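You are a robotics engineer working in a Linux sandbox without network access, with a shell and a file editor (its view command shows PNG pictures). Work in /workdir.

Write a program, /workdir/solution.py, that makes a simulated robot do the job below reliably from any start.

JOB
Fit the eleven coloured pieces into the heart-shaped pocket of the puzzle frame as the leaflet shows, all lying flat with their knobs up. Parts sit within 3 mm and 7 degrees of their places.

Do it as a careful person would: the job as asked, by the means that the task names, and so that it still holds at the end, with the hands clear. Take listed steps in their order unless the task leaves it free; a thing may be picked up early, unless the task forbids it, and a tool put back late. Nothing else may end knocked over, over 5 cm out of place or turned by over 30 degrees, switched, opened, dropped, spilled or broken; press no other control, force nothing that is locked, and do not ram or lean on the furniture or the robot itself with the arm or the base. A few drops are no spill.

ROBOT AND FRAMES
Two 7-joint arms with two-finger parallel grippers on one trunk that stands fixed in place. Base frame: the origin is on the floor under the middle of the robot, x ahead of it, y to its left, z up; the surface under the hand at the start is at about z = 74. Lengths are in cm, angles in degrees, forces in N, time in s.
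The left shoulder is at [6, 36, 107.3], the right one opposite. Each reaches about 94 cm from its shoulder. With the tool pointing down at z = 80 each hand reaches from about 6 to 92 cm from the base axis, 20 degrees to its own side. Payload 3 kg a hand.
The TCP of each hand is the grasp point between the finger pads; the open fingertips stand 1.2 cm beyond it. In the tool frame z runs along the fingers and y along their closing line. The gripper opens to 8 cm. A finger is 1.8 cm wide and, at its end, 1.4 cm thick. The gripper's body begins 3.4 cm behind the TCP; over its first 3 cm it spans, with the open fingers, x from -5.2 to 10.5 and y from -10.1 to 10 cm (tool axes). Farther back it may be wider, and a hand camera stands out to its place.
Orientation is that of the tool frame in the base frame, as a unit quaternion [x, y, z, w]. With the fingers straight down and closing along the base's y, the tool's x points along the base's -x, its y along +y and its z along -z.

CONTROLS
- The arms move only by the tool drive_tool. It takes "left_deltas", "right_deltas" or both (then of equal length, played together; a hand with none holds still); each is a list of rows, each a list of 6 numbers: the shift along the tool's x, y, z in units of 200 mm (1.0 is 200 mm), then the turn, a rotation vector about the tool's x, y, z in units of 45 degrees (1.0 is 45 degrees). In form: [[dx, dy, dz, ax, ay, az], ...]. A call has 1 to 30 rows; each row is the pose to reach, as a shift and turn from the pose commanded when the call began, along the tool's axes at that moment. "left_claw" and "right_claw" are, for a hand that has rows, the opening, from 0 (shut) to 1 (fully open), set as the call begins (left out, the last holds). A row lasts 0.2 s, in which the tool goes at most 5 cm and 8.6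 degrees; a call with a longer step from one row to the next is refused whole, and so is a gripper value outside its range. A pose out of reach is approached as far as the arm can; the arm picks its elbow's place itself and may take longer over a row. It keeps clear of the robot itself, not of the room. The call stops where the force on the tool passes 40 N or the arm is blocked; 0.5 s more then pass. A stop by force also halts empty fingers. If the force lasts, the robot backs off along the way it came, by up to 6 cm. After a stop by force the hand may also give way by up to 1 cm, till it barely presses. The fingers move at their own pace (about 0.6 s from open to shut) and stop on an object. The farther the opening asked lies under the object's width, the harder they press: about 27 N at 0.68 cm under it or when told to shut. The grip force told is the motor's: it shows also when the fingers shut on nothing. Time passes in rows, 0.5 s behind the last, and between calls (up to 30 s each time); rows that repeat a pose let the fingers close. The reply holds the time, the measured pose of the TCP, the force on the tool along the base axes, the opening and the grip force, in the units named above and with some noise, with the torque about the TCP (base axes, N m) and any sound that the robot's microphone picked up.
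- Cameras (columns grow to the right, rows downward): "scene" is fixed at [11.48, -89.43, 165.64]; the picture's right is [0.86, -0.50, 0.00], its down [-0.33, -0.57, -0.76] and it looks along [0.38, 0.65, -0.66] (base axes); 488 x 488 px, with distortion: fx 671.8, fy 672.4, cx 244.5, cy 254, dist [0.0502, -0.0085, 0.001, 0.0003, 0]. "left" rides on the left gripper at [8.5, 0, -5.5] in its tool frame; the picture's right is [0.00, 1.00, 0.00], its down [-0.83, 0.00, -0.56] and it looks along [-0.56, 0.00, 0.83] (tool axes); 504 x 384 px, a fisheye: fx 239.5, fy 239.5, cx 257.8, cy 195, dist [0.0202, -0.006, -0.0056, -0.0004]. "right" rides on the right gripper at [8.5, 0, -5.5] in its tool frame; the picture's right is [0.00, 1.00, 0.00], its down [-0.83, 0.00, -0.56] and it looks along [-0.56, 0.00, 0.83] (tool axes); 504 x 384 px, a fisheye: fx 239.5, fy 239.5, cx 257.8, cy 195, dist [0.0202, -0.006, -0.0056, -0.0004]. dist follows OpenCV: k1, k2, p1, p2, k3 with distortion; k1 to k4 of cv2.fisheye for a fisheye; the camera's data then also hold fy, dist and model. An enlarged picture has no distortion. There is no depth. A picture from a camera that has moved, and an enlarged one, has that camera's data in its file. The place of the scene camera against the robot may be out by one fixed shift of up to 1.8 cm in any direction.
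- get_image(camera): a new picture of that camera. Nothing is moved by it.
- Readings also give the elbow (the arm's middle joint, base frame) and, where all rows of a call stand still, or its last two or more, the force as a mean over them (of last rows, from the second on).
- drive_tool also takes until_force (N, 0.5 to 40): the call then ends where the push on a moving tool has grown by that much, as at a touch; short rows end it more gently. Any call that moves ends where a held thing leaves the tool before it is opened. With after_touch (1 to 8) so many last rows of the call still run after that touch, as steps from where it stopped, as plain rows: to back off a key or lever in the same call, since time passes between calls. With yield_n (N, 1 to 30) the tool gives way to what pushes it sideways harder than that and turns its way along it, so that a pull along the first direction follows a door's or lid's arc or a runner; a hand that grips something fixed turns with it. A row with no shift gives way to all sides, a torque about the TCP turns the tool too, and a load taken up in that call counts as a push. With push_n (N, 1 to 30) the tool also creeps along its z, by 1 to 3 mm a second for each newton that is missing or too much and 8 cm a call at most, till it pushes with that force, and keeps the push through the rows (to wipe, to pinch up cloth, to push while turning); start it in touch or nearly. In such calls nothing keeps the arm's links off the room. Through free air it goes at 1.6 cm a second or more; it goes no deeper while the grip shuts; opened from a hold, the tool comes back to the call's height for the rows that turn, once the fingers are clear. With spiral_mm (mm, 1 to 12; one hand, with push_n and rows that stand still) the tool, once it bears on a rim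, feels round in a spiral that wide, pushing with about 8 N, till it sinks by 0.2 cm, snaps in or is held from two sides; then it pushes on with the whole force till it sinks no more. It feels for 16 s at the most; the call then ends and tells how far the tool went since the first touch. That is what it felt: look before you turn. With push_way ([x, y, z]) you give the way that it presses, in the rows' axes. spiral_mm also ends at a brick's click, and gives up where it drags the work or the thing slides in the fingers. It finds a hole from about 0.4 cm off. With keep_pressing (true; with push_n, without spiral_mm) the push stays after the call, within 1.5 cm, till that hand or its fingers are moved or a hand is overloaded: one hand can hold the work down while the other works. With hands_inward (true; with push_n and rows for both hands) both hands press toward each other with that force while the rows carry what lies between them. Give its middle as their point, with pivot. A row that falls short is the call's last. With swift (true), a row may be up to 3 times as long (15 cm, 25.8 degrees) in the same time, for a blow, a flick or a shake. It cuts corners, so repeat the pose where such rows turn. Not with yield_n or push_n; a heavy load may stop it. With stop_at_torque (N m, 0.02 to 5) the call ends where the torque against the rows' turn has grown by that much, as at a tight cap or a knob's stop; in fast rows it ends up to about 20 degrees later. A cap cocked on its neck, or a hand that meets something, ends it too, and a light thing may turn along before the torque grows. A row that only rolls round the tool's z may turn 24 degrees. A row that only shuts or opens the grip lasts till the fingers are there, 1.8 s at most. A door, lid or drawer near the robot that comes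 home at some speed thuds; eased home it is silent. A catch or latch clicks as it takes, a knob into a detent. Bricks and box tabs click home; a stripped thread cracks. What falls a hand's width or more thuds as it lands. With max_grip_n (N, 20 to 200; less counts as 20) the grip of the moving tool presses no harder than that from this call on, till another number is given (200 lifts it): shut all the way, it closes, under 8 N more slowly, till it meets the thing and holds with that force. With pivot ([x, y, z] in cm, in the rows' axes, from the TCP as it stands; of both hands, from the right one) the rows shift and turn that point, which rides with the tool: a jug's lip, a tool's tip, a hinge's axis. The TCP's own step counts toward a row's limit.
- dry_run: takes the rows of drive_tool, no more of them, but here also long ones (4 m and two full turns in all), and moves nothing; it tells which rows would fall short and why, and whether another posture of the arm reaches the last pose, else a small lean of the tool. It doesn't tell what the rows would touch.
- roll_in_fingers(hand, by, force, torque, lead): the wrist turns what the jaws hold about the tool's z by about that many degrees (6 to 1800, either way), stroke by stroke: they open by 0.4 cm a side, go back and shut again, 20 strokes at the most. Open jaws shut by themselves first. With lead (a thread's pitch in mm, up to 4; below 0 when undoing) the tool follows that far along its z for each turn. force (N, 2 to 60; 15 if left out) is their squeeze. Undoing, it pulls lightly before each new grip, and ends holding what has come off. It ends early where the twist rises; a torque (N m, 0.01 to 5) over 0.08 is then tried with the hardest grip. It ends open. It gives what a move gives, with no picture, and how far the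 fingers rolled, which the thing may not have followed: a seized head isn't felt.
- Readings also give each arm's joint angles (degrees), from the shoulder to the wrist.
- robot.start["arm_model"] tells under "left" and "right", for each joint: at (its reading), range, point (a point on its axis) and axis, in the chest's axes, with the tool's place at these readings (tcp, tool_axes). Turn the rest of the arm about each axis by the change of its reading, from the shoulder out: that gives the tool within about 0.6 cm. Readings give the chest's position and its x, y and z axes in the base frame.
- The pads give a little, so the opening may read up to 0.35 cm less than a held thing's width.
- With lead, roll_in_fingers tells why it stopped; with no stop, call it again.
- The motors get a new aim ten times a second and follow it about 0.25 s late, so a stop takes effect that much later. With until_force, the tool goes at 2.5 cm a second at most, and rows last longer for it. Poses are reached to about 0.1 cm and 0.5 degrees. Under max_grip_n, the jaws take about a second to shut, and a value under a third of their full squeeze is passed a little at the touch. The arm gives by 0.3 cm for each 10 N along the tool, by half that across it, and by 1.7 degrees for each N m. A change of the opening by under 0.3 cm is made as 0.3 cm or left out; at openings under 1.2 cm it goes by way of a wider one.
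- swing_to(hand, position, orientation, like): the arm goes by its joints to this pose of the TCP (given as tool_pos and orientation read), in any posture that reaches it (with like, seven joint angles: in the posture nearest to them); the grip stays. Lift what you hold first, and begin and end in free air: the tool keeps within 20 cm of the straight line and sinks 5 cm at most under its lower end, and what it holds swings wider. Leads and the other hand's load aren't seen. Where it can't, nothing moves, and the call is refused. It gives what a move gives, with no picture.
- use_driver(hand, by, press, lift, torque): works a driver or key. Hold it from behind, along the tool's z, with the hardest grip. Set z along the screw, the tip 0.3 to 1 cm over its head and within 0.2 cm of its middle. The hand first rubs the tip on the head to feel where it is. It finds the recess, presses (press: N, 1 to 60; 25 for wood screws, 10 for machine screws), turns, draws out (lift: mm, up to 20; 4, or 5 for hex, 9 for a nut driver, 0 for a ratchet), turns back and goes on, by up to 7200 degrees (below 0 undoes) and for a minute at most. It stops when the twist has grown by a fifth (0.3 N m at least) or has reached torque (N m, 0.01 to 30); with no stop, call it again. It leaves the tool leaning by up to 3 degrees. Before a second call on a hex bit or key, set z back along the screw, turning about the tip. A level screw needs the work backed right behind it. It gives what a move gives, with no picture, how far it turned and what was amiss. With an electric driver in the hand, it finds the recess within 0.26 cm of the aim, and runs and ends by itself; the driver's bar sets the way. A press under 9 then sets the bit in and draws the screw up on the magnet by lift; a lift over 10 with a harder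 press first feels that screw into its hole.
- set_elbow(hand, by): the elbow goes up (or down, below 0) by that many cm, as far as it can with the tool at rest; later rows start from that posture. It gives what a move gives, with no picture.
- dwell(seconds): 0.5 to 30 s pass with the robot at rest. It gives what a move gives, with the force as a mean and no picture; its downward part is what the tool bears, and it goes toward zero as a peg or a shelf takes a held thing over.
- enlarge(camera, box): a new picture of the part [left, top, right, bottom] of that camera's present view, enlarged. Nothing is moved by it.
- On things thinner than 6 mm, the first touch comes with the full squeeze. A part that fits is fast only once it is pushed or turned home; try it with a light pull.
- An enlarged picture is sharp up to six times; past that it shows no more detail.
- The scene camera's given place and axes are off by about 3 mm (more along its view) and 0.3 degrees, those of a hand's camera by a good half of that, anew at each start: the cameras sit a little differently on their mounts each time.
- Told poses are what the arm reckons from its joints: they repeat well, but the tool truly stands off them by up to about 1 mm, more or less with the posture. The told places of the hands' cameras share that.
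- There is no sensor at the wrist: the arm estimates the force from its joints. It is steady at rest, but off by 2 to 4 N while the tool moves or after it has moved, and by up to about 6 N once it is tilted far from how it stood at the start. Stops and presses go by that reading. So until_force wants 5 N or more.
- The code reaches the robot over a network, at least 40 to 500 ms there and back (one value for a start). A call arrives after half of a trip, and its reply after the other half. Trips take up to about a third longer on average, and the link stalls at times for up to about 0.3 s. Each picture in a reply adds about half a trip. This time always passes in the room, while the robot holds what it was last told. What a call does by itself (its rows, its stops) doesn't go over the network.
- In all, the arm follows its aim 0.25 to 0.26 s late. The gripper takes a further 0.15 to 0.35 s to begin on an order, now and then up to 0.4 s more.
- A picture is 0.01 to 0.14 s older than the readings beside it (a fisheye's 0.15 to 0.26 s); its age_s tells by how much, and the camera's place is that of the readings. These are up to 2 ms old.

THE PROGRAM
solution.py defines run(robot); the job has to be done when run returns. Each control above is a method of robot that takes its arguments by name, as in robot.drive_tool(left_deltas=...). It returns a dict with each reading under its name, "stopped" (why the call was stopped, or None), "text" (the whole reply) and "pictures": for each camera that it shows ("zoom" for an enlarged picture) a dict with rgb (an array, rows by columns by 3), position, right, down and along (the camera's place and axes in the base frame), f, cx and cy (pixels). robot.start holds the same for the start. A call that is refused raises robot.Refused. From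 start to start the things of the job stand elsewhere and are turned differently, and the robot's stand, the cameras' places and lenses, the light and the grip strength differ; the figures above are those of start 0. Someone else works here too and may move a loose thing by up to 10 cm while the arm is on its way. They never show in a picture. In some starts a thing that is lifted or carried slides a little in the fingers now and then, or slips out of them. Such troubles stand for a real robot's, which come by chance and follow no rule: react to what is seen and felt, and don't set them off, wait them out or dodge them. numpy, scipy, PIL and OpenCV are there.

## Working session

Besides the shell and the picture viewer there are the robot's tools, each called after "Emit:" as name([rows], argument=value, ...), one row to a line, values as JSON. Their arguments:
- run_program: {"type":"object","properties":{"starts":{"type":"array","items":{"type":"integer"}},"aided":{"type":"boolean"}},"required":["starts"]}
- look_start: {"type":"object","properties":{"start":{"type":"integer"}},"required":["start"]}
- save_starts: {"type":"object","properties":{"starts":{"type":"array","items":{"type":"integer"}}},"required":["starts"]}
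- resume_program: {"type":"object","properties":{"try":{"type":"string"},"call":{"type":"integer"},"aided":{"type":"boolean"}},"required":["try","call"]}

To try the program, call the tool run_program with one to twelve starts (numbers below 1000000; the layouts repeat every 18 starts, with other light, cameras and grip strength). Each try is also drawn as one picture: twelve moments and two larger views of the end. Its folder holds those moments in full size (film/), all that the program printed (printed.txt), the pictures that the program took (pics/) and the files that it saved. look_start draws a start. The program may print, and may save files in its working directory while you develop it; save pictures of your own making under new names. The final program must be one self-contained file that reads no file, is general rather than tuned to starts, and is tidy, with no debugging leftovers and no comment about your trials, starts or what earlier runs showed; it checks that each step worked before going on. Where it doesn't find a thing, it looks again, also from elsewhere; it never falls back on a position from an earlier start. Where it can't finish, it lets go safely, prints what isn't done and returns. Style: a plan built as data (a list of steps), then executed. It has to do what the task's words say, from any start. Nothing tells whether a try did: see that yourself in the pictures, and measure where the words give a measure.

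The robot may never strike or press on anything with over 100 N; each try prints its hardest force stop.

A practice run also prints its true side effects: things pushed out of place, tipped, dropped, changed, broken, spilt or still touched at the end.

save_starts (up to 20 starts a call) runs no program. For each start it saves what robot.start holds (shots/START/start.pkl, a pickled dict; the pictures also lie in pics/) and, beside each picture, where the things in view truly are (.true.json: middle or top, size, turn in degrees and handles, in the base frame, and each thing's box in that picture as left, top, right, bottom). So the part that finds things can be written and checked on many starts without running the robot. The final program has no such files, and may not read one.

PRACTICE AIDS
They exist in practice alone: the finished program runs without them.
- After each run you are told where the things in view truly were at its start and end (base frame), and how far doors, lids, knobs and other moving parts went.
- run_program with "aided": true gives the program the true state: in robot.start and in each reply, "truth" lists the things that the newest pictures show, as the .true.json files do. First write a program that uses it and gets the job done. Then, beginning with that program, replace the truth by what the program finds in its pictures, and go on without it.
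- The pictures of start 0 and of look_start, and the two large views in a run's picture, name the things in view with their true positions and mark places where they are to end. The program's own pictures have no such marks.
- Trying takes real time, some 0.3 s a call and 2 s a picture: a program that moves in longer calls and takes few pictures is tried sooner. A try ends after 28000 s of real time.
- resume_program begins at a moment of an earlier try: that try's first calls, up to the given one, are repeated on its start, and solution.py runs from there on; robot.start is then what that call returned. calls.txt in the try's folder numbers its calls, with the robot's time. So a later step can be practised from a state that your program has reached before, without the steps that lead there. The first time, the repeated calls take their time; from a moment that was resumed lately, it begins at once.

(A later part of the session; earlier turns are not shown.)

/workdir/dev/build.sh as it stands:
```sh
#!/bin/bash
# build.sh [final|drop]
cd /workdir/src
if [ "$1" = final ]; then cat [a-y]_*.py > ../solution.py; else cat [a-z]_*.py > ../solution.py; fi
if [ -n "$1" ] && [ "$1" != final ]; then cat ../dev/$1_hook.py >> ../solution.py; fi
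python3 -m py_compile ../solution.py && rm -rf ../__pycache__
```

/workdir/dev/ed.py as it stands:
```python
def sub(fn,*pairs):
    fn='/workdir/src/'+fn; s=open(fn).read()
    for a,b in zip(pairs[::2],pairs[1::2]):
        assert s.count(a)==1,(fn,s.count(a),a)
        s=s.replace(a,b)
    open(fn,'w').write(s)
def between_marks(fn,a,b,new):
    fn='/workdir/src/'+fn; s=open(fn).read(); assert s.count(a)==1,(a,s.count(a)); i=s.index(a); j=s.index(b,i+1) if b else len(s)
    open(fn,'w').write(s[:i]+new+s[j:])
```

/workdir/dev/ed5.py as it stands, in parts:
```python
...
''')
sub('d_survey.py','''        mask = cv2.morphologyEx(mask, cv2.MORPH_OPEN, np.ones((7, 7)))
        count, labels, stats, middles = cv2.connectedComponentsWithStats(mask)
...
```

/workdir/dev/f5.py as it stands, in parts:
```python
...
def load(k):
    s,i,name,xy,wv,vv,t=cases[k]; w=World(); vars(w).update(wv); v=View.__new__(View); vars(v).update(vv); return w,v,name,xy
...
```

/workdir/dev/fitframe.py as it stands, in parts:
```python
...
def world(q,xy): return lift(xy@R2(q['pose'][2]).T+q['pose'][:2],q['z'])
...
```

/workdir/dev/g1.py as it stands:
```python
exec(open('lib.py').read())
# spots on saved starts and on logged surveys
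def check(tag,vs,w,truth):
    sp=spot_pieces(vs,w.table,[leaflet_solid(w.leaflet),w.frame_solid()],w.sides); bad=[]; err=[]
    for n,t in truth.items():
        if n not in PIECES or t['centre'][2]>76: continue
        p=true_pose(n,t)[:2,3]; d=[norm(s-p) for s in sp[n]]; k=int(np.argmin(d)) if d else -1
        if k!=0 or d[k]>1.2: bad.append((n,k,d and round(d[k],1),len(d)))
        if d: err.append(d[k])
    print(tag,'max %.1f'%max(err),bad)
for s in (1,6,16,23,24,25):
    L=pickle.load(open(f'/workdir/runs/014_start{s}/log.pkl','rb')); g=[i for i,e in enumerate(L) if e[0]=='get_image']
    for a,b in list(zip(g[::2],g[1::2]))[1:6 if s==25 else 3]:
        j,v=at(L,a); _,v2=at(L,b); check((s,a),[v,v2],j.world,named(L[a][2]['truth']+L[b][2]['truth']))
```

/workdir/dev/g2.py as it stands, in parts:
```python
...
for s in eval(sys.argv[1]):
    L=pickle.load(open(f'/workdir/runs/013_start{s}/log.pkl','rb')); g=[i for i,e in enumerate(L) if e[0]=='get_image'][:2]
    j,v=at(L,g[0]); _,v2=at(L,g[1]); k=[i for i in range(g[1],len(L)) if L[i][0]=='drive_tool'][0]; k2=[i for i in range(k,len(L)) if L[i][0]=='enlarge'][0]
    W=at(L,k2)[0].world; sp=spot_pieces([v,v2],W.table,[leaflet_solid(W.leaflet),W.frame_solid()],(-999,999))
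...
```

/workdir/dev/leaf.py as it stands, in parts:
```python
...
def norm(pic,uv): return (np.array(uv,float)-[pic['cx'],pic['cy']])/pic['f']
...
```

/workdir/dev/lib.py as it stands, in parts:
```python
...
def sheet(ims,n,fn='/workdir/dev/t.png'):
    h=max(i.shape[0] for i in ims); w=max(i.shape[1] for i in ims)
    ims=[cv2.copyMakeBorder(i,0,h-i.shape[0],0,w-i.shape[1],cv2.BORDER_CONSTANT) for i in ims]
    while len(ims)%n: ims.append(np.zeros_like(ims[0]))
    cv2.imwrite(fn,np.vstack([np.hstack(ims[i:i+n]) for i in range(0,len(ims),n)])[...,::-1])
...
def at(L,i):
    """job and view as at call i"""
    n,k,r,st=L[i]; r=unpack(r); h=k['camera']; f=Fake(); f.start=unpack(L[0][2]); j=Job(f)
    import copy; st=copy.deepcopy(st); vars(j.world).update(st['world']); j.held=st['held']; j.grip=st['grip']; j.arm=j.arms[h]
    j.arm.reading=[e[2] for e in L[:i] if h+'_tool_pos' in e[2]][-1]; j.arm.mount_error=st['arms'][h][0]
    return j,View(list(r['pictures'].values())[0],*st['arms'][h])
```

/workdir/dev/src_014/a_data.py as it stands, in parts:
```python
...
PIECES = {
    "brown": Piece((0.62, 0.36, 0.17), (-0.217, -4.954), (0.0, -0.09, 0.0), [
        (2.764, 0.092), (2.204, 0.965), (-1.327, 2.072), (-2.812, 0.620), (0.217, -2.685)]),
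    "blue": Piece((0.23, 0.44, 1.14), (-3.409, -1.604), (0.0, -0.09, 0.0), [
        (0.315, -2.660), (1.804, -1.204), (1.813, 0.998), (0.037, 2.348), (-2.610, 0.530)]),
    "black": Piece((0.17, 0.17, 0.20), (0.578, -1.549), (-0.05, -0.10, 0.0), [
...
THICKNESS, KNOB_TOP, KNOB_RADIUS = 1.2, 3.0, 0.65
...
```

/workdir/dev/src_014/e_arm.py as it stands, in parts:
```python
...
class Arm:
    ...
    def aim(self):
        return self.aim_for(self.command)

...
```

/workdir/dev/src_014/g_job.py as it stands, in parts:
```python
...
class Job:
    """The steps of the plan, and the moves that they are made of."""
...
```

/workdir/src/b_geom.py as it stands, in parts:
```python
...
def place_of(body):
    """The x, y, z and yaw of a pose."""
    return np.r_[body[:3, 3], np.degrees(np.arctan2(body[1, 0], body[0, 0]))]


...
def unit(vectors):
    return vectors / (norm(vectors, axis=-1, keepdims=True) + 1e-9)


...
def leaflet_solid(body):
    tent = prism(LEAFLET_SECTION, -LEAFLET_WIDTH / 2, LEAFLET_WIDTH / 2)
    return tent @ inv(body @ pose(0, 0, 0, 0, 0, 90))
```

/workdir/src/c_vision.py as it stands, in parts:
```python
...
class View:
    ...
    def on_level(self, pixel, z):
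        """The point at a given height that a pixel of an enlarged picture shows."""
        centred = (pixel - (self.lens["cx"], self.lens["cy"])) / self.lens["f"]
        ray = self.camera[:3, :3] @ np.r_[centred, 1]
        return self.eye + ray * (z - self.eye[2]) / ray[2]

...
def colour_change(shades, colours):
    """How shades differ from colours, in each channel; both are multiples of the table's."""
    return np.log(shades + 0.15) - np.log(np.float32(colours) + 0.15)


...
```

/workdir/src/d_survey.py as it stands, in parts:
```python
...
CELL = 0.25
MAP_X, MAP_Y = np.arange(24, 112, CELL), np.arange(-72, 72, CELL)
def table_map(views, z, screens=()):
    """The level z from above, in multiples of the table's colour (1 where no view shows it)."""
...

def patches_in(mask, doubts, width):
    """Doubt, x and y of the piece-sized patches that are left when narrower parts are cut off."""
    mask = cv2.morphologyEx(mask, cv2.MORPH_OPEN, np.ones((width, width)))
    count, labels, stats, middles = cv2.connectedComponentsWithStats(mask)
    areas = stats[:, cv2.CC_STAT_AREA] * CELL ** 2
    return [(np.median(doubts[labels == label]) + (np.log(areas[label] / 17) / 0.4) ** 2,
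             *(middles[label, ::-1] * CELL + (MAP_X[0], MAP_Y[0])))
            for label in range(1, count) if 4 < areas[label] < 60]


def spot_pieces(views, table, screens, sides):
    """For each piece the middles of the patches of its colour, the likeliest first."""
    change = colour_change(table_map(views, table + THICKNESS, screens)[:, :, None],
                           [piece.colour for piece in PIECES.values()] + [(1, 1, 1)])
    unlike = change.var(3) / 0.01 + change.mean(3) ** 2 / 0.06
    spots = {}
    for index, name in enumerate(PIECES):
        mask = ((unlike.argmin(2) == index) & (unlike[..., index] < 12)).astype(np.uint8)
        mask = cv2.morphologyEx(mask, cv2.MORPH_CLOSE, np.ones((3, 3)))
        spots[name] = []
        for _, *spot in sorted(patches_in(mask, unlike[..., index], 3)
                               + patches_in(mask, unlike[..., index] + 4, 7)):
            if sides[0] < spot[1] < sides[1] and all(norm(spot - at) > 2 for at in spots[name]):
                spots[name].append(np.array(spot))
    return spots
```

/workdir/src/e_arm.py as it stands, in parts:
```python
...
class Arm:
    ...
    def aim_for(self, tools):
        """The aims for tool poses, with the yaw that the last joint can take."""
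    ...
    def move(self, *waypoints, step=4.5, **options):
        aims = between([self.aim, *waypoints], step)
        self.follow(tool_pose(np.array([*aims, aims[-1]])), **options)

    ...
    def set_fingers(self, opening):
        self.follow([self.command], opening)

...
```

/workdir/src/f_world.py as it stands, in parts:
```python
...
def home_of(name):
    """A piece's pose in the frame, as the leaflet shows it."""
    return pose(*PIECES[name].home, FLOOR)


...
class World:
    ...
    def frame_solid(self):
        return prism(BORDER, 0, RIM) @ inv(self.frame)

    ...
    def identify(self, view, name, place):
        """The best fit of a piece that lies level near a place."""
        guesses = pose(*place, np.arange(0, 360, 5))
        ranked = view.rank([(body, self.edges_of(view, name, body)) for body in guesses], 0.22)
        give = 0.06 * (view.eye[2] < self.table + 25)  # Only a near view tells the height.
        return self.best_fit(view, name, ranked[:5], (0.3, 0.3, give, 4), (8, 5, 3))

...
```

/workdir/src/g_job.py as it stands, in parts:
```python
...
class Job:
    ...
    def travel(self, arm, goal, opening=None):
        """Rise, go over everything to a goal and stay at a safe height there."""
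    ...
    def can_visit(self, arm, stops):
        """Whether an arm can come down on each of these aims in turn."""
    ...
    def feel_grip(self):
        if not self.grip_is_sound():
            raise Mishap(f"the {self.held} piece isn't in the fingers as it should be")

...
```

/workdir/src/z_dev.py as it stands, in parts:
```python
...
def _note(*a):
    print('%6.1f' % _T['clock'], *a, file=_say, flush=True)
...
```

```bash
cd /workdir/dev; cat > g3.py <<'E'
exec(open('lib.py').read())
_p=patches_in; LOGP=[]
def patches_in(m,d,w):
    r=_p(m,d,w); LOGP.append((m,sorted(r))); return r
ims=[]
for s in (39,40,45,46,43,49):
    L=pickle.load(open(f'/workdir/runs/013_start{s}/log.pkl','rb')); g=[i for i,e in enumerate(L) if e[0]=='get_image'][:2]
    j,v=at(L,g[0]); _,v2=at(L,g[1]); k=[i for i in range(g[1],len(L)) if L[i][0]=='drive_tool'][0]; k2=[i for i in range(k,len(L)) if L[i][0]=='enlarge'][0]
    LOGP.clear(); W=at(L,k2)[0].world; scr=[leaflet_solid(W.leaflet),W.frame_solid()]; sp=spot_pieces([v,v2],W.table,scr,(-999,999)); i=list(PIECES).index('white')
    print(s,k-g[1]-2,W.loose['white'][:2,3].round(1),[np.round(x,1).tolist() for x in LOGP[2*i][1][:4]],[np.round(x,1).tolist() for x in LOGP[2*i+1][1][:3]])
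    m=(table_map([v,v2],W.table+1.2,scr)*110).clip(0,255).astype(np.uint8); m[LOGP[2*i][0]>0]=(255,0,0); ims.append(m[::-1,::-1].copy())
sheet(ims,3)
E
python3 g3.py
```

```text
39 11 [86.2 35.2] [[0.1, 85.1, 15.3], [0.6, 86.0, 35.0], [0.7, 48.5, 71.5], [3.5, 37.1, 3.0]] [[4.8, 85.9, 34.9], [5.2, 32.7, -62.4], [5.4, 35.1, -67.5]]
40 12 [50.2  6.6] [[0.2, 87.0, 9.9], [0.5, 37.1, -70.6], [0.6, 50.1, 6.4], [4.7, 43.4, -64.5]] [[4.6, 37.2, -70.7], [4.6, 50.0, 6.4], [8.3, 111.0, -61.8]]
45 12 [42.5 24.9] [[0.4, 86.2, 8.8], [1.1, 42.4, 24.8], [1.3, 111.2, -61.5], [2.8, 86.2, -19.2]] [[4.6, 111.2, -61.6], [5.2, 42.4, 24.8]]
46 11 [85.8 10.5] [[0.5, 83.8, -29.8], [0.7, 85.2, 10.4], [1.7, 66.6, 71.1], [9.3, 83.1, -14.1]] [[5.2, 85.0, 10.3], [6.4, 66.6, 71.0]]
43 12 [94.4 27.8] [[0.8, 93.9, 27.6], [1.2, 37.1, 2.8], [1.9, 111.1, -61.4], [4.5, 47.4, 71.1]] [[4.7, 37.3, 2.7], [5.3, 93.9, 27.6], [5.8, 111.1, -61.3]]
49 12 [74.7 31.9] [[0.1, 74.3, 31.6], [2.2, 88.5, 17.3], [2.8, 52.5, -65.1], [3.1, 53.2, -70.3]] [[11.1, 52.5, -64.8], [12.1, 73.1, 31.8], [13.0, 41.5, -52.4]]
```

View /workdir/dev/t.png

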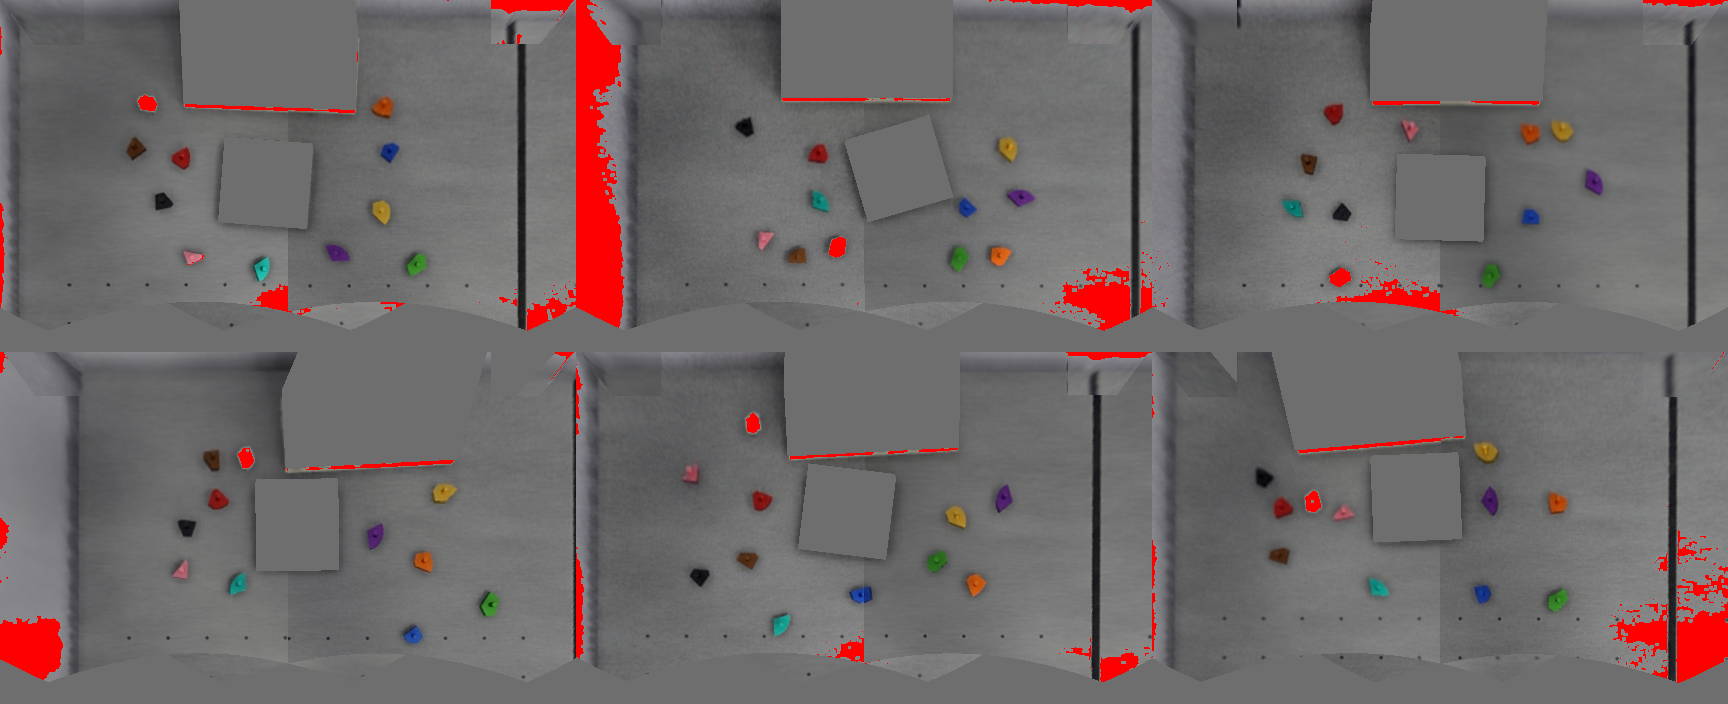

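```bash
cd /workdir/dev; cat > ed6.py <<'E'
from ed import *
between_marks('d_survey.py','def patches_in(',None,'''def patches_in(mask, doubts, width):
    """Doubt, x and y of the piece-sized patches that are left when narrower parts are cut off."""
    mask = cv2.morphologyEx(mask, cv2.MORPH_OPEN, np.ones((width, width)))
    count, labels, stats, middles = cv2.connectedComponentsWithStats(mask)
    lengths, areas = stats[:, 2:4].max(1) * CELL, stats[:, 4] * CELL ** 2
    return [(np.median(doubts[labels == label]) + (np.log(areas[label] / 17) / 0.4) ** 2,
             *(middles[label, ::-1] * CELL + (MAP_X[0], MAP_Y[0])))
            for label in range(1, count) if areas[label] > 4 and lengths[label] < 11]


def spot_pieces(views, table, screens, sides):
    """For each piece the middles of the patches of its colour, the likeliest first."""
    shades = table_map(views, table + THICKNESS, screens)
    sheen = cv2.medianBlur((100 * shades).clip(0, 255).astype(np.uint8), 41) / 100
    changes = (colour_change(shades, colour)
               for colour in [piece.colour for piece in PIECES.values()] + [(1, 1, 1), sheen])
    doubts = np.array([change.var(2) / 0.01 + change.mean(2) ** 2 / 0.06 for change in changes])
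    spots = {name: [] for name in PIECES}
    for name, doubt in zip(PIECES, doubts):
        mask = (doubt <= doubts.min(0).clip(None, 12)).astype(np.uint8)
        mask = cv2.morphologyEx(mask, cv2.MORPH_CLOSE, np.ones((3, 3)))
        for _, *spot in sorted(patches_in(mask, doubt, 3) + patches_in(mask, doubt + 4, 7)):
            if sides[0] < spot[1] < sides[1] and all(norm(spot - at) > 2 for at in spots[name]):
                spots[name].append(np.array(spot))
    return spots
''')
E
python3 ed6.py; python3 g3.py; python3 g1.py | tail -4;  cat > g4.py <<'E'
exec(open('lib.py').read())
for d in sorted(glob.glob('/workdir/runs/01[234]*')):
    L=pickle.load(open(d+'/log.pkl','rb')); g=[i for i,e in enumerate(L) if e[0]=='get_image'][:2]
    j,v=at(L,g[0]); _,v2=at(L,g[1]); k=[i for i in range(g[1],len(L)) if L[i][0]=='drive_tool'][0]; k2=[i for i in range(k,len(L)) if L[i][0]=='enlarge'][0]
    W=at(L,k2)[0].world; sp=spot_pieces([v,v2],W.table,[leaflet_solid(W.leaflet),W.frame_solid()],(-999,999))
    print(d[-7:],[(n,[float(round(norm(x-b[:2,3]),1)) for x in sp[n]][:3]) for n,b in W.loose.items() if not sp[n] or norm(sp[n][0]-b[:2,3])>1.0],sum(map(len,sp.values())),end=' | ')
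E
python3 g4.py
```

```text
39 11 [86.2 35.2] [[0.6, 86.0, 35.0], [3.4, 35.6, 1.3], [4.5, 31.0, -61.6], [9.6, 84.1, -13.6]] [[4.8, 85.9, 34.9], [11.3, 31.0, -61.3], [12.7, 35.7, 0.9]]
40 12 [50.2  6.6] [[0.6, 50.1, 6.4], [6.1, 31.5, 62.1], [11.6, 34.9, -70.6]] [[4.6, 50.0, 6.4]]
45 12 [42.5 24.9] [[1.2, 42.4, 24.8], [3.1, 35.6, 1.4]] [[5.3, 42.4, 24.7], [13.6, 35.5, 1.0]]
46 11 [85.8 10.5] [[0.7, 85.2, 10.4], [9.3, 83.1, -14.1]] [[5.2, 85.0, 10.3]]
43 12 [94.4 27.8] [[0.8, 93.9, 27.6], [3.8, 30.9, -61.1]] [[5.3, 93.9, 27.6], [12.8, 30.9, -60.7]]
49 12 [74.7 31.9] [[0.1, 74.3, 31.6], [1.3, 31.2, -61.0]] [[7.7, 31.0, -60.9], [12.1, 73.1, 31.8]]
(25, 72) max 0.5 []
(25, 122) max 0.5 []
(25, 173) max 0.6 []
(25, 192) max 0.6 []
_start1 [] 13 | start16 [] 11 | _start6 [] 13 | _start7 [('white', [88.0, 74.5, 147.4])] 14 | start36 [] 12 | start38 [] 13 | start39 [] 18 | start40 [] 13 | start41 [] 12 | start43 [] 15 | start44 [] 16 | start45 [] 12 | start46 [] 12 | start47 [] 13 | start48 [] 15 | start49 [] 13 | _start1 [] 13 | start16 [] 11 | start23 [] 14 | start24 [] 12 | start25 [] 15 | _start6 [] 13 | 
```

```bash
cd /workdir/dev; cat > g5.py <<'E'
exec(open('lib.py').read())
L=pickle.load(open('/workdir/runs/012_start7/log.pkl','rb')); g=[i for i,e in enumerate(L) if e[0]=='get_image'][:2]
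j,v=at(L,g[0]); _,v2=at(L,g[1]); k=[i for i in range(g[1],len(L)) if L[i][0]=='drive_tool'][0]; k2=[i for i in range(k,len(L)) if L[i][0]=='enlarge'][0]
W=at(L,k2)[0].world; sp=spot_pieces([v,v2],W.table,[leaflet_solid(W.leaflet),W.frame_solid()],(-999,999)); print(sp['white'],place_of(W.loose['white']))
for i in range(g[1]+2,k):
    jj,vv=at(L,i); c=vv.on_level(np.array([252,252.]),W.table+1.2)
    if norm(c[:2]-W.loose['white'][:2,3])<9: print(i,c,jj.world.identify(vv,'white',W.loose['white'][:3,3])[1])
L=pickle.load(open('/workdir/runs/014_start1/log.pkl','rb')); jj,vv=at(L,232); print(jj.world.identify(vv,'black',(31,-66,73.95)))
E
python3 g5.py; cat > drop_hook.py <<'E'


# ======================= recovery practice (development only) =======================
_ins = Job.insert; _dropped = set()
def _drop_insert(s):
    rng = np.random.default_rng(int(abs(s.arm.command[:3, 3].sum()) * 1000))
    if s.held in _dropped: return _ins(s)
    _dropped.add(s.held)
    arm = s.arm; goal = arm.aim_for(s.world.frame @ home_of(s.held) @ inv(s.grip)); goal[2] = s.world.cruise
    way = unit(arm.aim[:2] - goal[:2]); start = goal.copy(); start[:2] += way * rng.choice([0.5, 3, 6, 9, 12, 15]); start[3] += np.clip(arm.aim[3] - goal[3], -60, 60) * rng.random() * norm(start - goal) / 15
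    if rng.random() < .6:
        start[2] += 3; goal[2] += 3; start[4:] += (rng.uniform(0, 45) - goal[4], rng.choice([-1, 1]) * rng.uniform(15, 35)); goal[4:] = start[4:]
    if not s.can_visit(arm, [start, goal]): return _ins(s)
    s.travel(arm, start); _note('DROP', s.held, norm(start[:2] - goal[:2]), start[4:])
    arm.move(goal, opening=2.0); arm.set_fingers(0); s.feel_grip()
Job.insert = _drop_insert
E
./build.sh drop
```

```text
[array([93.517, 27.85 ]), array([ 30.769, -61.   ]), array([36.317, 70.821]), array([85.812,  6.831])] [105.296 -59.392  74.    165.142]
12 [112.408 -64.476  75.2  ] 0.5940084590596718
(array([[ -0.111,  -0.994,   0.   ,  31.511],
       [  0.994,  -0.111,   0.   , -64.55 ],
       [  0.   ,   0.   ,   1.   ,  73.95 ],
       [  0.   ,   0.   ,   0.   ,   1.   ]]), np.float64(0.4269268623564908))
```

Emit:
run_program(starts=[1,16,23,24], aided=true)

```text
start 1: the program ran to its end; ended at 3567 s after 761 calls; force stops 0; side effects: hp orange on the floor; picture: runs/015_start1/film.png
truly, at the start (base frame, cm): puzzle frame middle [66.7, -0.3, 74.9], turned -91.0 degrees; puzzle piece middle [62.8, 30.3, 75.5], turned 155.0 degrees; puzzle piece middle [76.0, -22.7, 75.5], turned -117.0 degrees; puzzle piece middle [51.0, 1.3, 75.5], turned 152.0 degrees; puzzle piece middle [69.7, -36.5, 75.5], turned 14.0 degrees; puzzle piece middle [57.9, -39.7, 75.5], turned 96.0 degrees; puzzle piece middle [62.5, -23.7, 75.5], turned -47.0 degrees; puzzle piece middle [66.5, 20.1, 75.5], turned -158.0 degrees; puzzle piece middle [48.4, -23.5, 75.5], turned 133.0 degrees; puzzle piece middle [75.2, 34.3, 75.5], turned 90.0 degrees; puzzle piece middle [39.4, 27.9, 75.5], turned 14.0 degrees; puzzle piece middle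 [75.5, 19.3, 75.5], turned -40.0 degrees; leaflet middle [93.5, 0.7, 87.3], turned -89.0 degrees
truly, at the end (base frame, cm): puzzle frame middle [66.7, -0.3, 74.9], turned -91.0 degrees; puzzle piece middle [62.8, 30.3, 75.5], turned 155.0 degrees; puzzle piece middle [76.0, -22.7, 75.5], turned -117.0 degrees; puzzle piece middle [51.0, 1.3, 75.5], turned 152.0 degrees; puzzle piece middle [69.7, -36.5, 75.5], turned 14.0 degrees; puzzle piece middle [62.5, -23.7, 75.5], turned -47.0 degrees; puzzle piece middle [66.5, 20.1, 75.5], turned -158.0 degrees; puzzle piece middle [64.9, 3.5, 76.6], turned -91.0 degrees; puzzle piece middle [64.2, -4.3, 76.6], turned -90.0 degrees; puzzle piece middle [65.1, -0.7, 76.6], turned -91.0 degrees; puzzle piece middle [61.4, 0.0, 76.6], turned -91.0 degrees
fit brown: the brown piece isn't in the fingers as it should be
fit blue: the blue piece isn't in the fingers as it should be
fit black: the black piece isn't in the fingers as it should be
fit pink: the pink piece isn't in the fingers as it should be
fit orange: the orange piece isn't in the fingers as it should be
fit orange: the right hand stopped short (None)
fit orange: not found: orange
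fit orange: not found: orange
fit orange: not found: orange
fit orange: the left hand stopped short (stopped (left hand): the arm was blocked (forearm on something outside); the commanded pose is now the measured one)
fit orange: no hand reaches the orange piece
fit orange: the left hand stopped short (stopped (left hand): the arm was blocked (forearm on something outside); the commanded pose is now the measured one)
fit orange: the left hand stopped short (stopped (left hand): the arm was blocked (forearm on something outside); the commanded pose is now the measured one)
fit orange: the orange piece isn't where it was
Not done: fit orange; fit white; fit green; fit purple; fit teal; fit yellow; fit red; check; withdraw
real 5404 s, cpu 2167 s {'clock': 3567.1, 'n': 761, 'elbowleft': 54.0, 'lowleft': 114.6, 'elbowright': 54.4, 'lowright': 117.7, 'share': 0.4}

start 16: the program ran to its end; ended at 180 s after 107 calls; force stops 0; side effects: pressed on wallx+ with the arm or base; picture: runs/015_start16/film.png
truly, at the start (base frame, cm): puzzle frame middle [63.9, -10.9, 74.9], turned -92.0 degrees; puzzle piece middle [92.4, 18.7, 75.5], turned 121.0 degrees; puzzle piece middle [80.0, -38.6, 75.5], turned -178.0 degrees; puzzle piece middle [56.1, 5.4, 75.5], turned 41.0 degrees; puzzle piece middle [70.0, -31.1, 75.5], turned -178.0 degrees; puzzle piece middle [78.1, -30.1, 75.5], turned -109.0 degrees; puzzle piece middle [59.7, -34.7, 75.5], turned -77.0 degrees; puzzle piece middle [47.6, -2.8, 75.5], turned 114.0 degrees; puzzle piece middle [41.5, -34.7, 75.5], turned 141.0 degrees; puzzle piece middle [57.0, 20.0, 75.5], turned -169.0 degrees; puzzle piece middle [77.9, 13.2, 75.5], turned -179.0 degrees; puzzle piece middle [64.8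, 9.6, 75.5], turned -80.0 degrees; leaflet middle [94.7, -11.2, 87.3], turned -86.0 degrees
truly, at the end (base frame, cm): puzzle frame middle [63.9, -10.9, 74.9], turned -92.0 degrees; puzzle piece middle [92.4, 18.7, 75.5], turned 121.0 degrees; puzzle piece middle [80.0, -38.6, 75.5], turned -178.0 degrees; puzzle piece middle [56.1, 5.4, 75.5], turned 41.0 degrees; puzzle piece middle [70.0, -31.1, 75.5], turned -178.0 degrees; puzzle piece middle [78.1, -30.1, 75.5], turned -109.0 degrees; puzzle piece middle [59.7, -34.7, 75.5], turned -77.0 degrees; puzzle piece middle [47.6, -2.8, 75.5], turned 114.0 degrees; puzzle piece middle [41.5, -34.7, 75.5], turned 141.0 degrees; puzzle piece middle [57.0, 20.0, 75.5], turned -169.0 degrees; puzzle piece middle [77.9, 13.2, 75.5], turned -179.0 degrees; puzzle piece middle [64.8, 9.6, 75.5], turned -80.0 degrees
ght: the left hand stopped short (stopped (left hand): the arm was blocked (forearm on something outside); the commanded pose is now the measured one)
calibrate right: the left hand stopped short (stopped (left hand): the arm was blocked (forearm on something outside); the commanded pose is now the measured one)
calibrate right: the left hand stopped short (stopped (left hand): the arm was blocked (forearm on something outside); the commanded pose is now the measured one)
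calibrate right: the left hand stopped short (stopped (left hand): the arm was blocked (forearm on something outside); the commanded pose is now the measured one)
withdraw: the left hand stopped short (stopped (left hand): the arm was blocked (forearm on something outside); the commanded pose is now the measured one)
withdraw: the left hand stopped short (stopped (left hand): the arm was blocked (forearm on something outside); the commanded pose is now the measured one)
withdraw: the left hand stopped short (stopped (left hand): the arm was blocked (forearm on something outside); the commanded pose is now the measured one)
withdraw: the left hand stopped short (stopped (left hand): the arm was blocked (forearm on something outside); the commanded pose is now the measured one)
withdraw: the left hand stopped short (stopped (left hand): the arm was blocked (forearm on something outside); the commanded pose is now the measured one)
withdraw: the left hand stopped short (stopped (left hand): the arm was blocked (forearm on something outside); the commanded pose is now the measured one)
withdraw: the left hand stopped short (stopped (left hand): the arm was blocked (forearm on something outside); the commanded pose is now the measured one)
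withdraw: the left hand stopped short (stopped (left hand): the arm was blocked (forearm on something outside); the commanded pose is now the measured one)
withdraw: the left hand stopped short (stopped (left hand): the arm was blocked (forearm on something outside); the commanded pose is now the measured one)
withdraw: the left hand stopped short (stopped (left hand): the arm was blocked (forearm on something outside); the commanded pose is now the measured one)
Not done: calibrate right; fit brown; fit blue; fit black; fit pink; fit orange; fit white; fit green; fit purple; fit teal; fit yellow; fit red; check; withdraw
real 250 s, cpu 34 s {'clock': 179.5, 'n': 107, 'elbowleft': 43.3, 'lowleft': 126.6, 'elbowright': 49.3, 'lowright': 135.8, 'share': 1.0}

start 23: the program ran to its end; ended at 210 s after 107 calls; force stops 0; side effects: pressed on wallx+ with the arm or base; picture: runs/015_start23/film.png
truly, at the start (base frame, cm): puzzle frame middle [69.4, -8.6, 74.9], turned -91.0 degrees; puzzle piece middle [86.0, 17.5, 75.5], turned 61.0 degrees; puzzle piece middle [74.8, -50.7, 75.5], turned -123.0 degrees; puzzle piece middle [66.8, 31.5, 75.5], turned 83.0 degrees; puzzle piece middle [75.9, -38.5, 75.5], turned 120.0 degrees; puzzle piece middle [84.6, -31.0, 75.5], turned 11.0 degrees; puzzle piece middle [56.6, -31.0, 75.5], turned 40.0 degrees; puzzle piece middle [72.6, 12.3, 75.5], turned -134.0 degrees; puzzle piece middle [61.0, -41.3, 75.5], turned -61.0 degrees; puzzle piece middle [84.8, 4.1, 75.5], turned 176.0 degrees; puzzle piece middle [70.2, 23.2, 75.5], turned 88.0 degrees; puzzle piece middle [50.9, 7.5, 75.5], turned -113.0 degrees
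truly, at the end (base frame, cm): puzzle frame middle [69.4, -8.6, 74.9], turned -91.0 degrees; puzzle piece middle [86.0, 17.5, 75.5], turned 61.0 degrees; puzzle piece middle [74.8, -50.7, 75.5], turned -123.0 degrees; puzzle piece middle [66.8, 31.5, 75.5], turned 83.0 degrees; puzzle piece middle [75.9, -38.5, 75.5], turned 120.0 degrees; puzzle piece middle [84.6, -31.0, 75.5], turned 11.0 degrees; puzzle piece middle [56.6, -31.0, 75.5], turned 40.0 degrees; puzzle piece middle [72.6, 12.3, 75.5], turned -134.0 degrees; puzzle piece middle [61.0, -41.3, 75.5], turned -61.0 degrees; puzzle piece middle [84.8, 4.1, 75.5], turned 176.0 degrees; puzzle piece middle [70.2, 23.2, 75.5], turned 88.0 degrees; puzzle piece middle [50.9, 7.5, 75.5], turned -113.0 degrees
 the measured one)
calibrate right: the left hand stopped short (stopped (left hand): the arm was blocked (forearm on something outside); the commanded pose is now the measured one)
calibrate right: the left hand stopped short (stopped (left hand): the arm was blocked (forearm on something outside); the commanded pose is now the measured one)
calibrate right: the left hand stopped short (stopped (left hand): the arm was blocked (forearm on something outside); the commanded pose is now the measured one)
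calibrate right: the left hand stopped short (stopped (left hand): the arm was blocked (forearm on something outside); the commanded pose is now the measured one)
withdraw: the left hand stopped short (stopped (left hand): the arm was blocked; the commanded pose is now the measured one)
withdraw: the left hand stopped short (stopped (left hand): the arm was blocked (forearm on something outside); the commanded pose is now the measured one)
withdraw: the left hand stopped short (stopped (left hand): the arm was blocked (forearm on something outside); the commanded pose is now the measured one)
withdraw: the left hand stopped short (stopped (left hand): the arm was blocked (forearm on something outside); the commanded pose is now the measured one)
withdraw: the left hand stopped short (stopped (left hand): the arm was blocked (forearm on something outside); the commanded pose is now the measured one)
withdraw: the left hand stopped short (stopped (left hand): the arm was blocked (forearm on something outside); the commanded pose is now the measured one)
withdraw: the left hand stopped short (stopped (left hand): the arm was blocked (forearm on something outside); the commanded pose is now the measured one)
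withdraw: the left hand stopped short (stopped (left hand): the arm was blocked (forearm on something outside); the commanded pose is now the measured one)
withdraw: the left hand stopped short (stopped (left hand): the arm was blocked (forearm on something outside); the commanded pose is now the measured one)
withdraw: the left hand stopped short (stopped (left hand): the arm was blocked (forearm on something outside); the commanded pose is now the measured one)
Not done: calibrate right; fit brown; fit blue; fit black; fit pink; fit orange; fit white; fit green; fit purple; fit teal; fit yellow; fit red; check; withdraw
real 271 s, cpu 34 s {'clock': 210.0, 'n': 107, 'elbowleft': 43.4, 'lowleft': 125.5, 'elbowright': 49.4, 'lowright': 135.8, 'share': 1.0}

start 24: the program ran to its end; ended at 197 s after 106 calls; force stops 0; side effects: pressed on wallx+ with the arm or base; picture: runs/015_start24/film.png
truly, at the start (base frame, cm): puzzle frame middle [75.6, -10.1, 74.9], turned -90.0 degrees; puzzle piece middle [90.3, 11.9, 75.5], turned -40.0 degrees; puzzle piece middle [75.3, -40.9, 75.5], turned -103.0 degrees; puzzle piece middle [76.7, 18.3, 75.5], turned 78.0 degrees; puzzle piece middle [76.0, -30.0, 75.5], turned -158.0 degrees; puzzle piece middle [84.9, -37.0, 75.5], turned -139.0 degrees; puzzle piece middle [64.5, -28.3, 75.5], turned -80.0 degrees; puzzle piece middle [63.0, 9.5, 75.5], turned 163.0 degrees; puzzle piece middle [66.1, -41.1, 75.5], turned -20.0 degrees; puzzle piece middle [63.6, 24.3, 75.5], turned -59.0 degrees; puzzle piece middle [85.6, 21.3, 75.5], turned -128.0 degrees; puzzle piece middle [75.1, 31.1, 75.5], turned 89.0 degrees
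truly, at the end (base frame, cm): puzzle frame middle [75.6, -10.1, 74.9], turned -90.0 degrees; puzzle piece middle [90.3, 11.9, 75.5], turned -40.0 degrees; puzzle piece middle [75.3, -40.9, 75.5], turned -103.0 degrees; puzzle piece middle [76.7, 18.3, 75.5], turned 78.0 degrees; puzzle piece middle [76.0, -30.0, 75.5], turned -158.0 degrees; puzzle piece middle [84.9, -37.0, 75.5], turned -139.0 degrees; puzzle piece middle [64.5, -28.3, 75.5], turned -80.0 degrees; puzzle piece middle [63.0, 9.5, 75.5], turned 163.0 degrees; puzzle piece middle [66.1, -41.1, 75.5], turned -20.0 degrees; puzzle piece middle [63.6, 24.3, 75.5], turned -59.0 degrees; puzzle piece middle [85.6, 21.3, 75.5], turned -128.0 degrees; puzzle piece middle [75.1, 31.1, 75.5], turned 89.0 degrees
ght: the left hand stopped short (stopped (left hand): the arm was blocked (forearm on something outside); the commanded pose is now the measured one)
calibrate right: the left hand stopped short (stopped (left hand): the arm was blocked (forearm on something outside); the commanded pose is now the measured one)
calibrate right: the left hand stopped short (stopped (left hand): the arm was blocked (forearm on something outside); the commanded pose is now the measured one)
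calibrate right: the left hand stopped short (stopped (left hand): the arm was blocked (forearm on something outside); the commanded pose is now the measured one)
withdraw: the left hand stopped short (stopped (left hand): the arm was blocked (forearm on something outside); the commanded pose is now the measured one)
withdraw: the left hand stopped short (stopped (left hand): the arm was blocked (forearm on something outside); the commanded pose is now the measured one)
withdraw: the left hand stopped short (stopped (left hand): the arm was blocked (forearm on something outside); the commanded pose is now the measured one)
withdraw: the left hand stopped short (stopped (left hand): the arm was blocked (forearm on something outside); the commanded pose is now the measured one)
withdraw: the left hand stopped short (stopped (left hand): the arm was blocked (forearm on something outside); the commanded pose is now the measured one)
withdraw: the left hand stopped short (stopped (left hand): the arm was blocked (forearm on something outside); the commanded pose is now the measured one)
withdraw: the left hand stopped short (stopped (left hand): the arm was blocked (forearm on something outside); the commanded pose is now the measured one)
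withdraw: the left hand stopped short (stopped (left hand): the arm was blocked (forearm on something outside); the commanded pose is now the measured one)
withdraw: the left hand stopped short (stopped (left hand): the arm was blocked (forearm on something outside); the commanded pose is now the measured one)
withdraw: the left hand stopped short (stopped (left hand): the arm was blocked (forearm on something outside); the commanded pose is now the measured one)
Not done: calibrate right; fit brown; fit blue; fit black; fit pink; fit orange; fit white; fit green; fit purple; fit teal; fit yellow; fit red; check; withdraw
real 258 s, cpu 34 s {'clock': 196.5, 'n': 106, 'elbowleft': 43.4, 'lowleft': 125.1, 'elbowright': 49.3, 'lowright': 135.8, 'share': 1.0}
```

```bash
cd /workdir/dev; cat > h1.py <<'E'
exec(open('lib.py').read())
run,h,a,b=sys.argv[1],sys.argv[2],int(sys.argv[3]),int(sys.argv[4])
L=pickle.load(open(f'/workdir/runs/{run}/log.pkl','rb'))
for i in range(a,min(b,len(L))):
    n,k,r,st=L[i]
    if h+'_tool_pos' in r and (h+'_deltas' in k or k.get('hand')==h or i==0): print(i,n,r['clock'],len(k.get(h+'_deltas',[])),r[h+'_tool_pos'],r[h+'_joint angles'],r[h+'_elbow'],(r.get('stopped') or '')[:60],[v[:90] for q,v in r.items() if 'out of reach' in q and isinstance(v,str)])
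E
python3 h1.py 015_start16 left 0 40; python3 h1.py 015_start1 left 0 34 | tail -3
```

```text
0 start 0.0 0 [67.4, 17.33, 99.19] [11.4, 20.5, 6.1, 102.7, -2.5, 56.9, 18.6] [24.22, 31.4, 134.02]  []
1 drive_tool 2.4 9 [53.99, 22.04, 119.99] [9.8, -11.3, 5.8, 112.3, 1.2, 79.0, 15.4] [7.7, 34.89, 139.88]  []
19 drive_tool 22.0 12 [58.84, -6.81, 93.95] [25.3, 32.9, 14.0, 92.1, 2.0, 58.6, 71.8] [26.81, 24.03, 129.49]  []
21 drive_tool 25.7 14 [58.87, -6.77, 93.99] [18.7, 32.9, 24.1, 94.7, -15.6, 55.7, -0.8] [27.21, 25.31, 129.71]  []
23 drive_tool 29.6 15 [58.82, -6.79, 93.97] [22.3, 34.5, 27.2, 93.7, -45.5, 64.1, -64.4] [26.71, 23.4, 129.19]  []
25 drive_tool 33.2 14 [64.0, -10.9, 94.04] [1.8, 41.7, 39.0, 100.3, -63.7, 18.7, -136.9] [31.59, 30.01, 126.62]  []
26 set_elbow 34.8 0 [64.0, -10.93, 93.99] [25.9, 33.8, 11.8, 104.9, -26.1, 7.7, -160.3] [27.09, 23.9, 129.11]  ['row 1']
28 drive_tool 36.7 4 [61.96, -9.34, 93.97] [26.2, 30.1, 10.7, 111.0, -27.5, 4.9, -158.5] [25.8, 24.51, 130.6]  []
29 swing_to 40.2 0 [48.48, 28.02, 107.78] [35.7, -27.1, -21.8, 145.6, -21.6, 52.3, -83.3] [1.61, 42.89, 138.91] stopped (left hand): the arm was blocked (forearm on somethi []
31 drive_tool 47.9 17 [53.97, 22.05, 119.95] [24.8, -11.4, -7.8, 112.2, -1.6, 79.0, 17.4] [8.09, 36.3, 139.9]  []
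35 drive_tool 52.4 4 [53.97, 22.05, 119.94] [24.8, -11.4, -7.8, 112.3, -1.6, 79.0, 17.3] [8.09, 36.3, 139.9]  []
36 swing_to 55.3 0 [47.03, 30.33, 113.07] [31.3, -27.6, -19.3, 136.1, -12.2, 70.4, -32.6] [0.81, 42.4, 138.89] stopped (left hand): the arm was blocked (forearm on somethi []
37 drive_tool 58.0 10 [53.99, 21.96, 120.0] [27.8, -11.4, -10.4, 112.1, -2.3, 79.2, 18.3] [8.19, 36.48, 139.9]  []
26 set_elbow 40.4 0 [66.63, -0.4, 94.02] [13.3, 28.9, 14.8, 113.1, -36.2, 5.0, -151.9] [27.19, 28.8, 131.09]  ['row 1']
28 drive_tool 42.7 4 [66.66, -0.36, 94.02] [13.4, 28.9, 14.6, 113.1, -36.4, 5.0, -151.8] [27.19, 28.8, 131.09]  []
29 swing_to 45.8 0 [40.98, 32.02, 106.02] [40.9, -40.7, -31.8, 152.6, -22.3, 65.2, -64.4] [-2.7, 49.3, 135.8]  []
```

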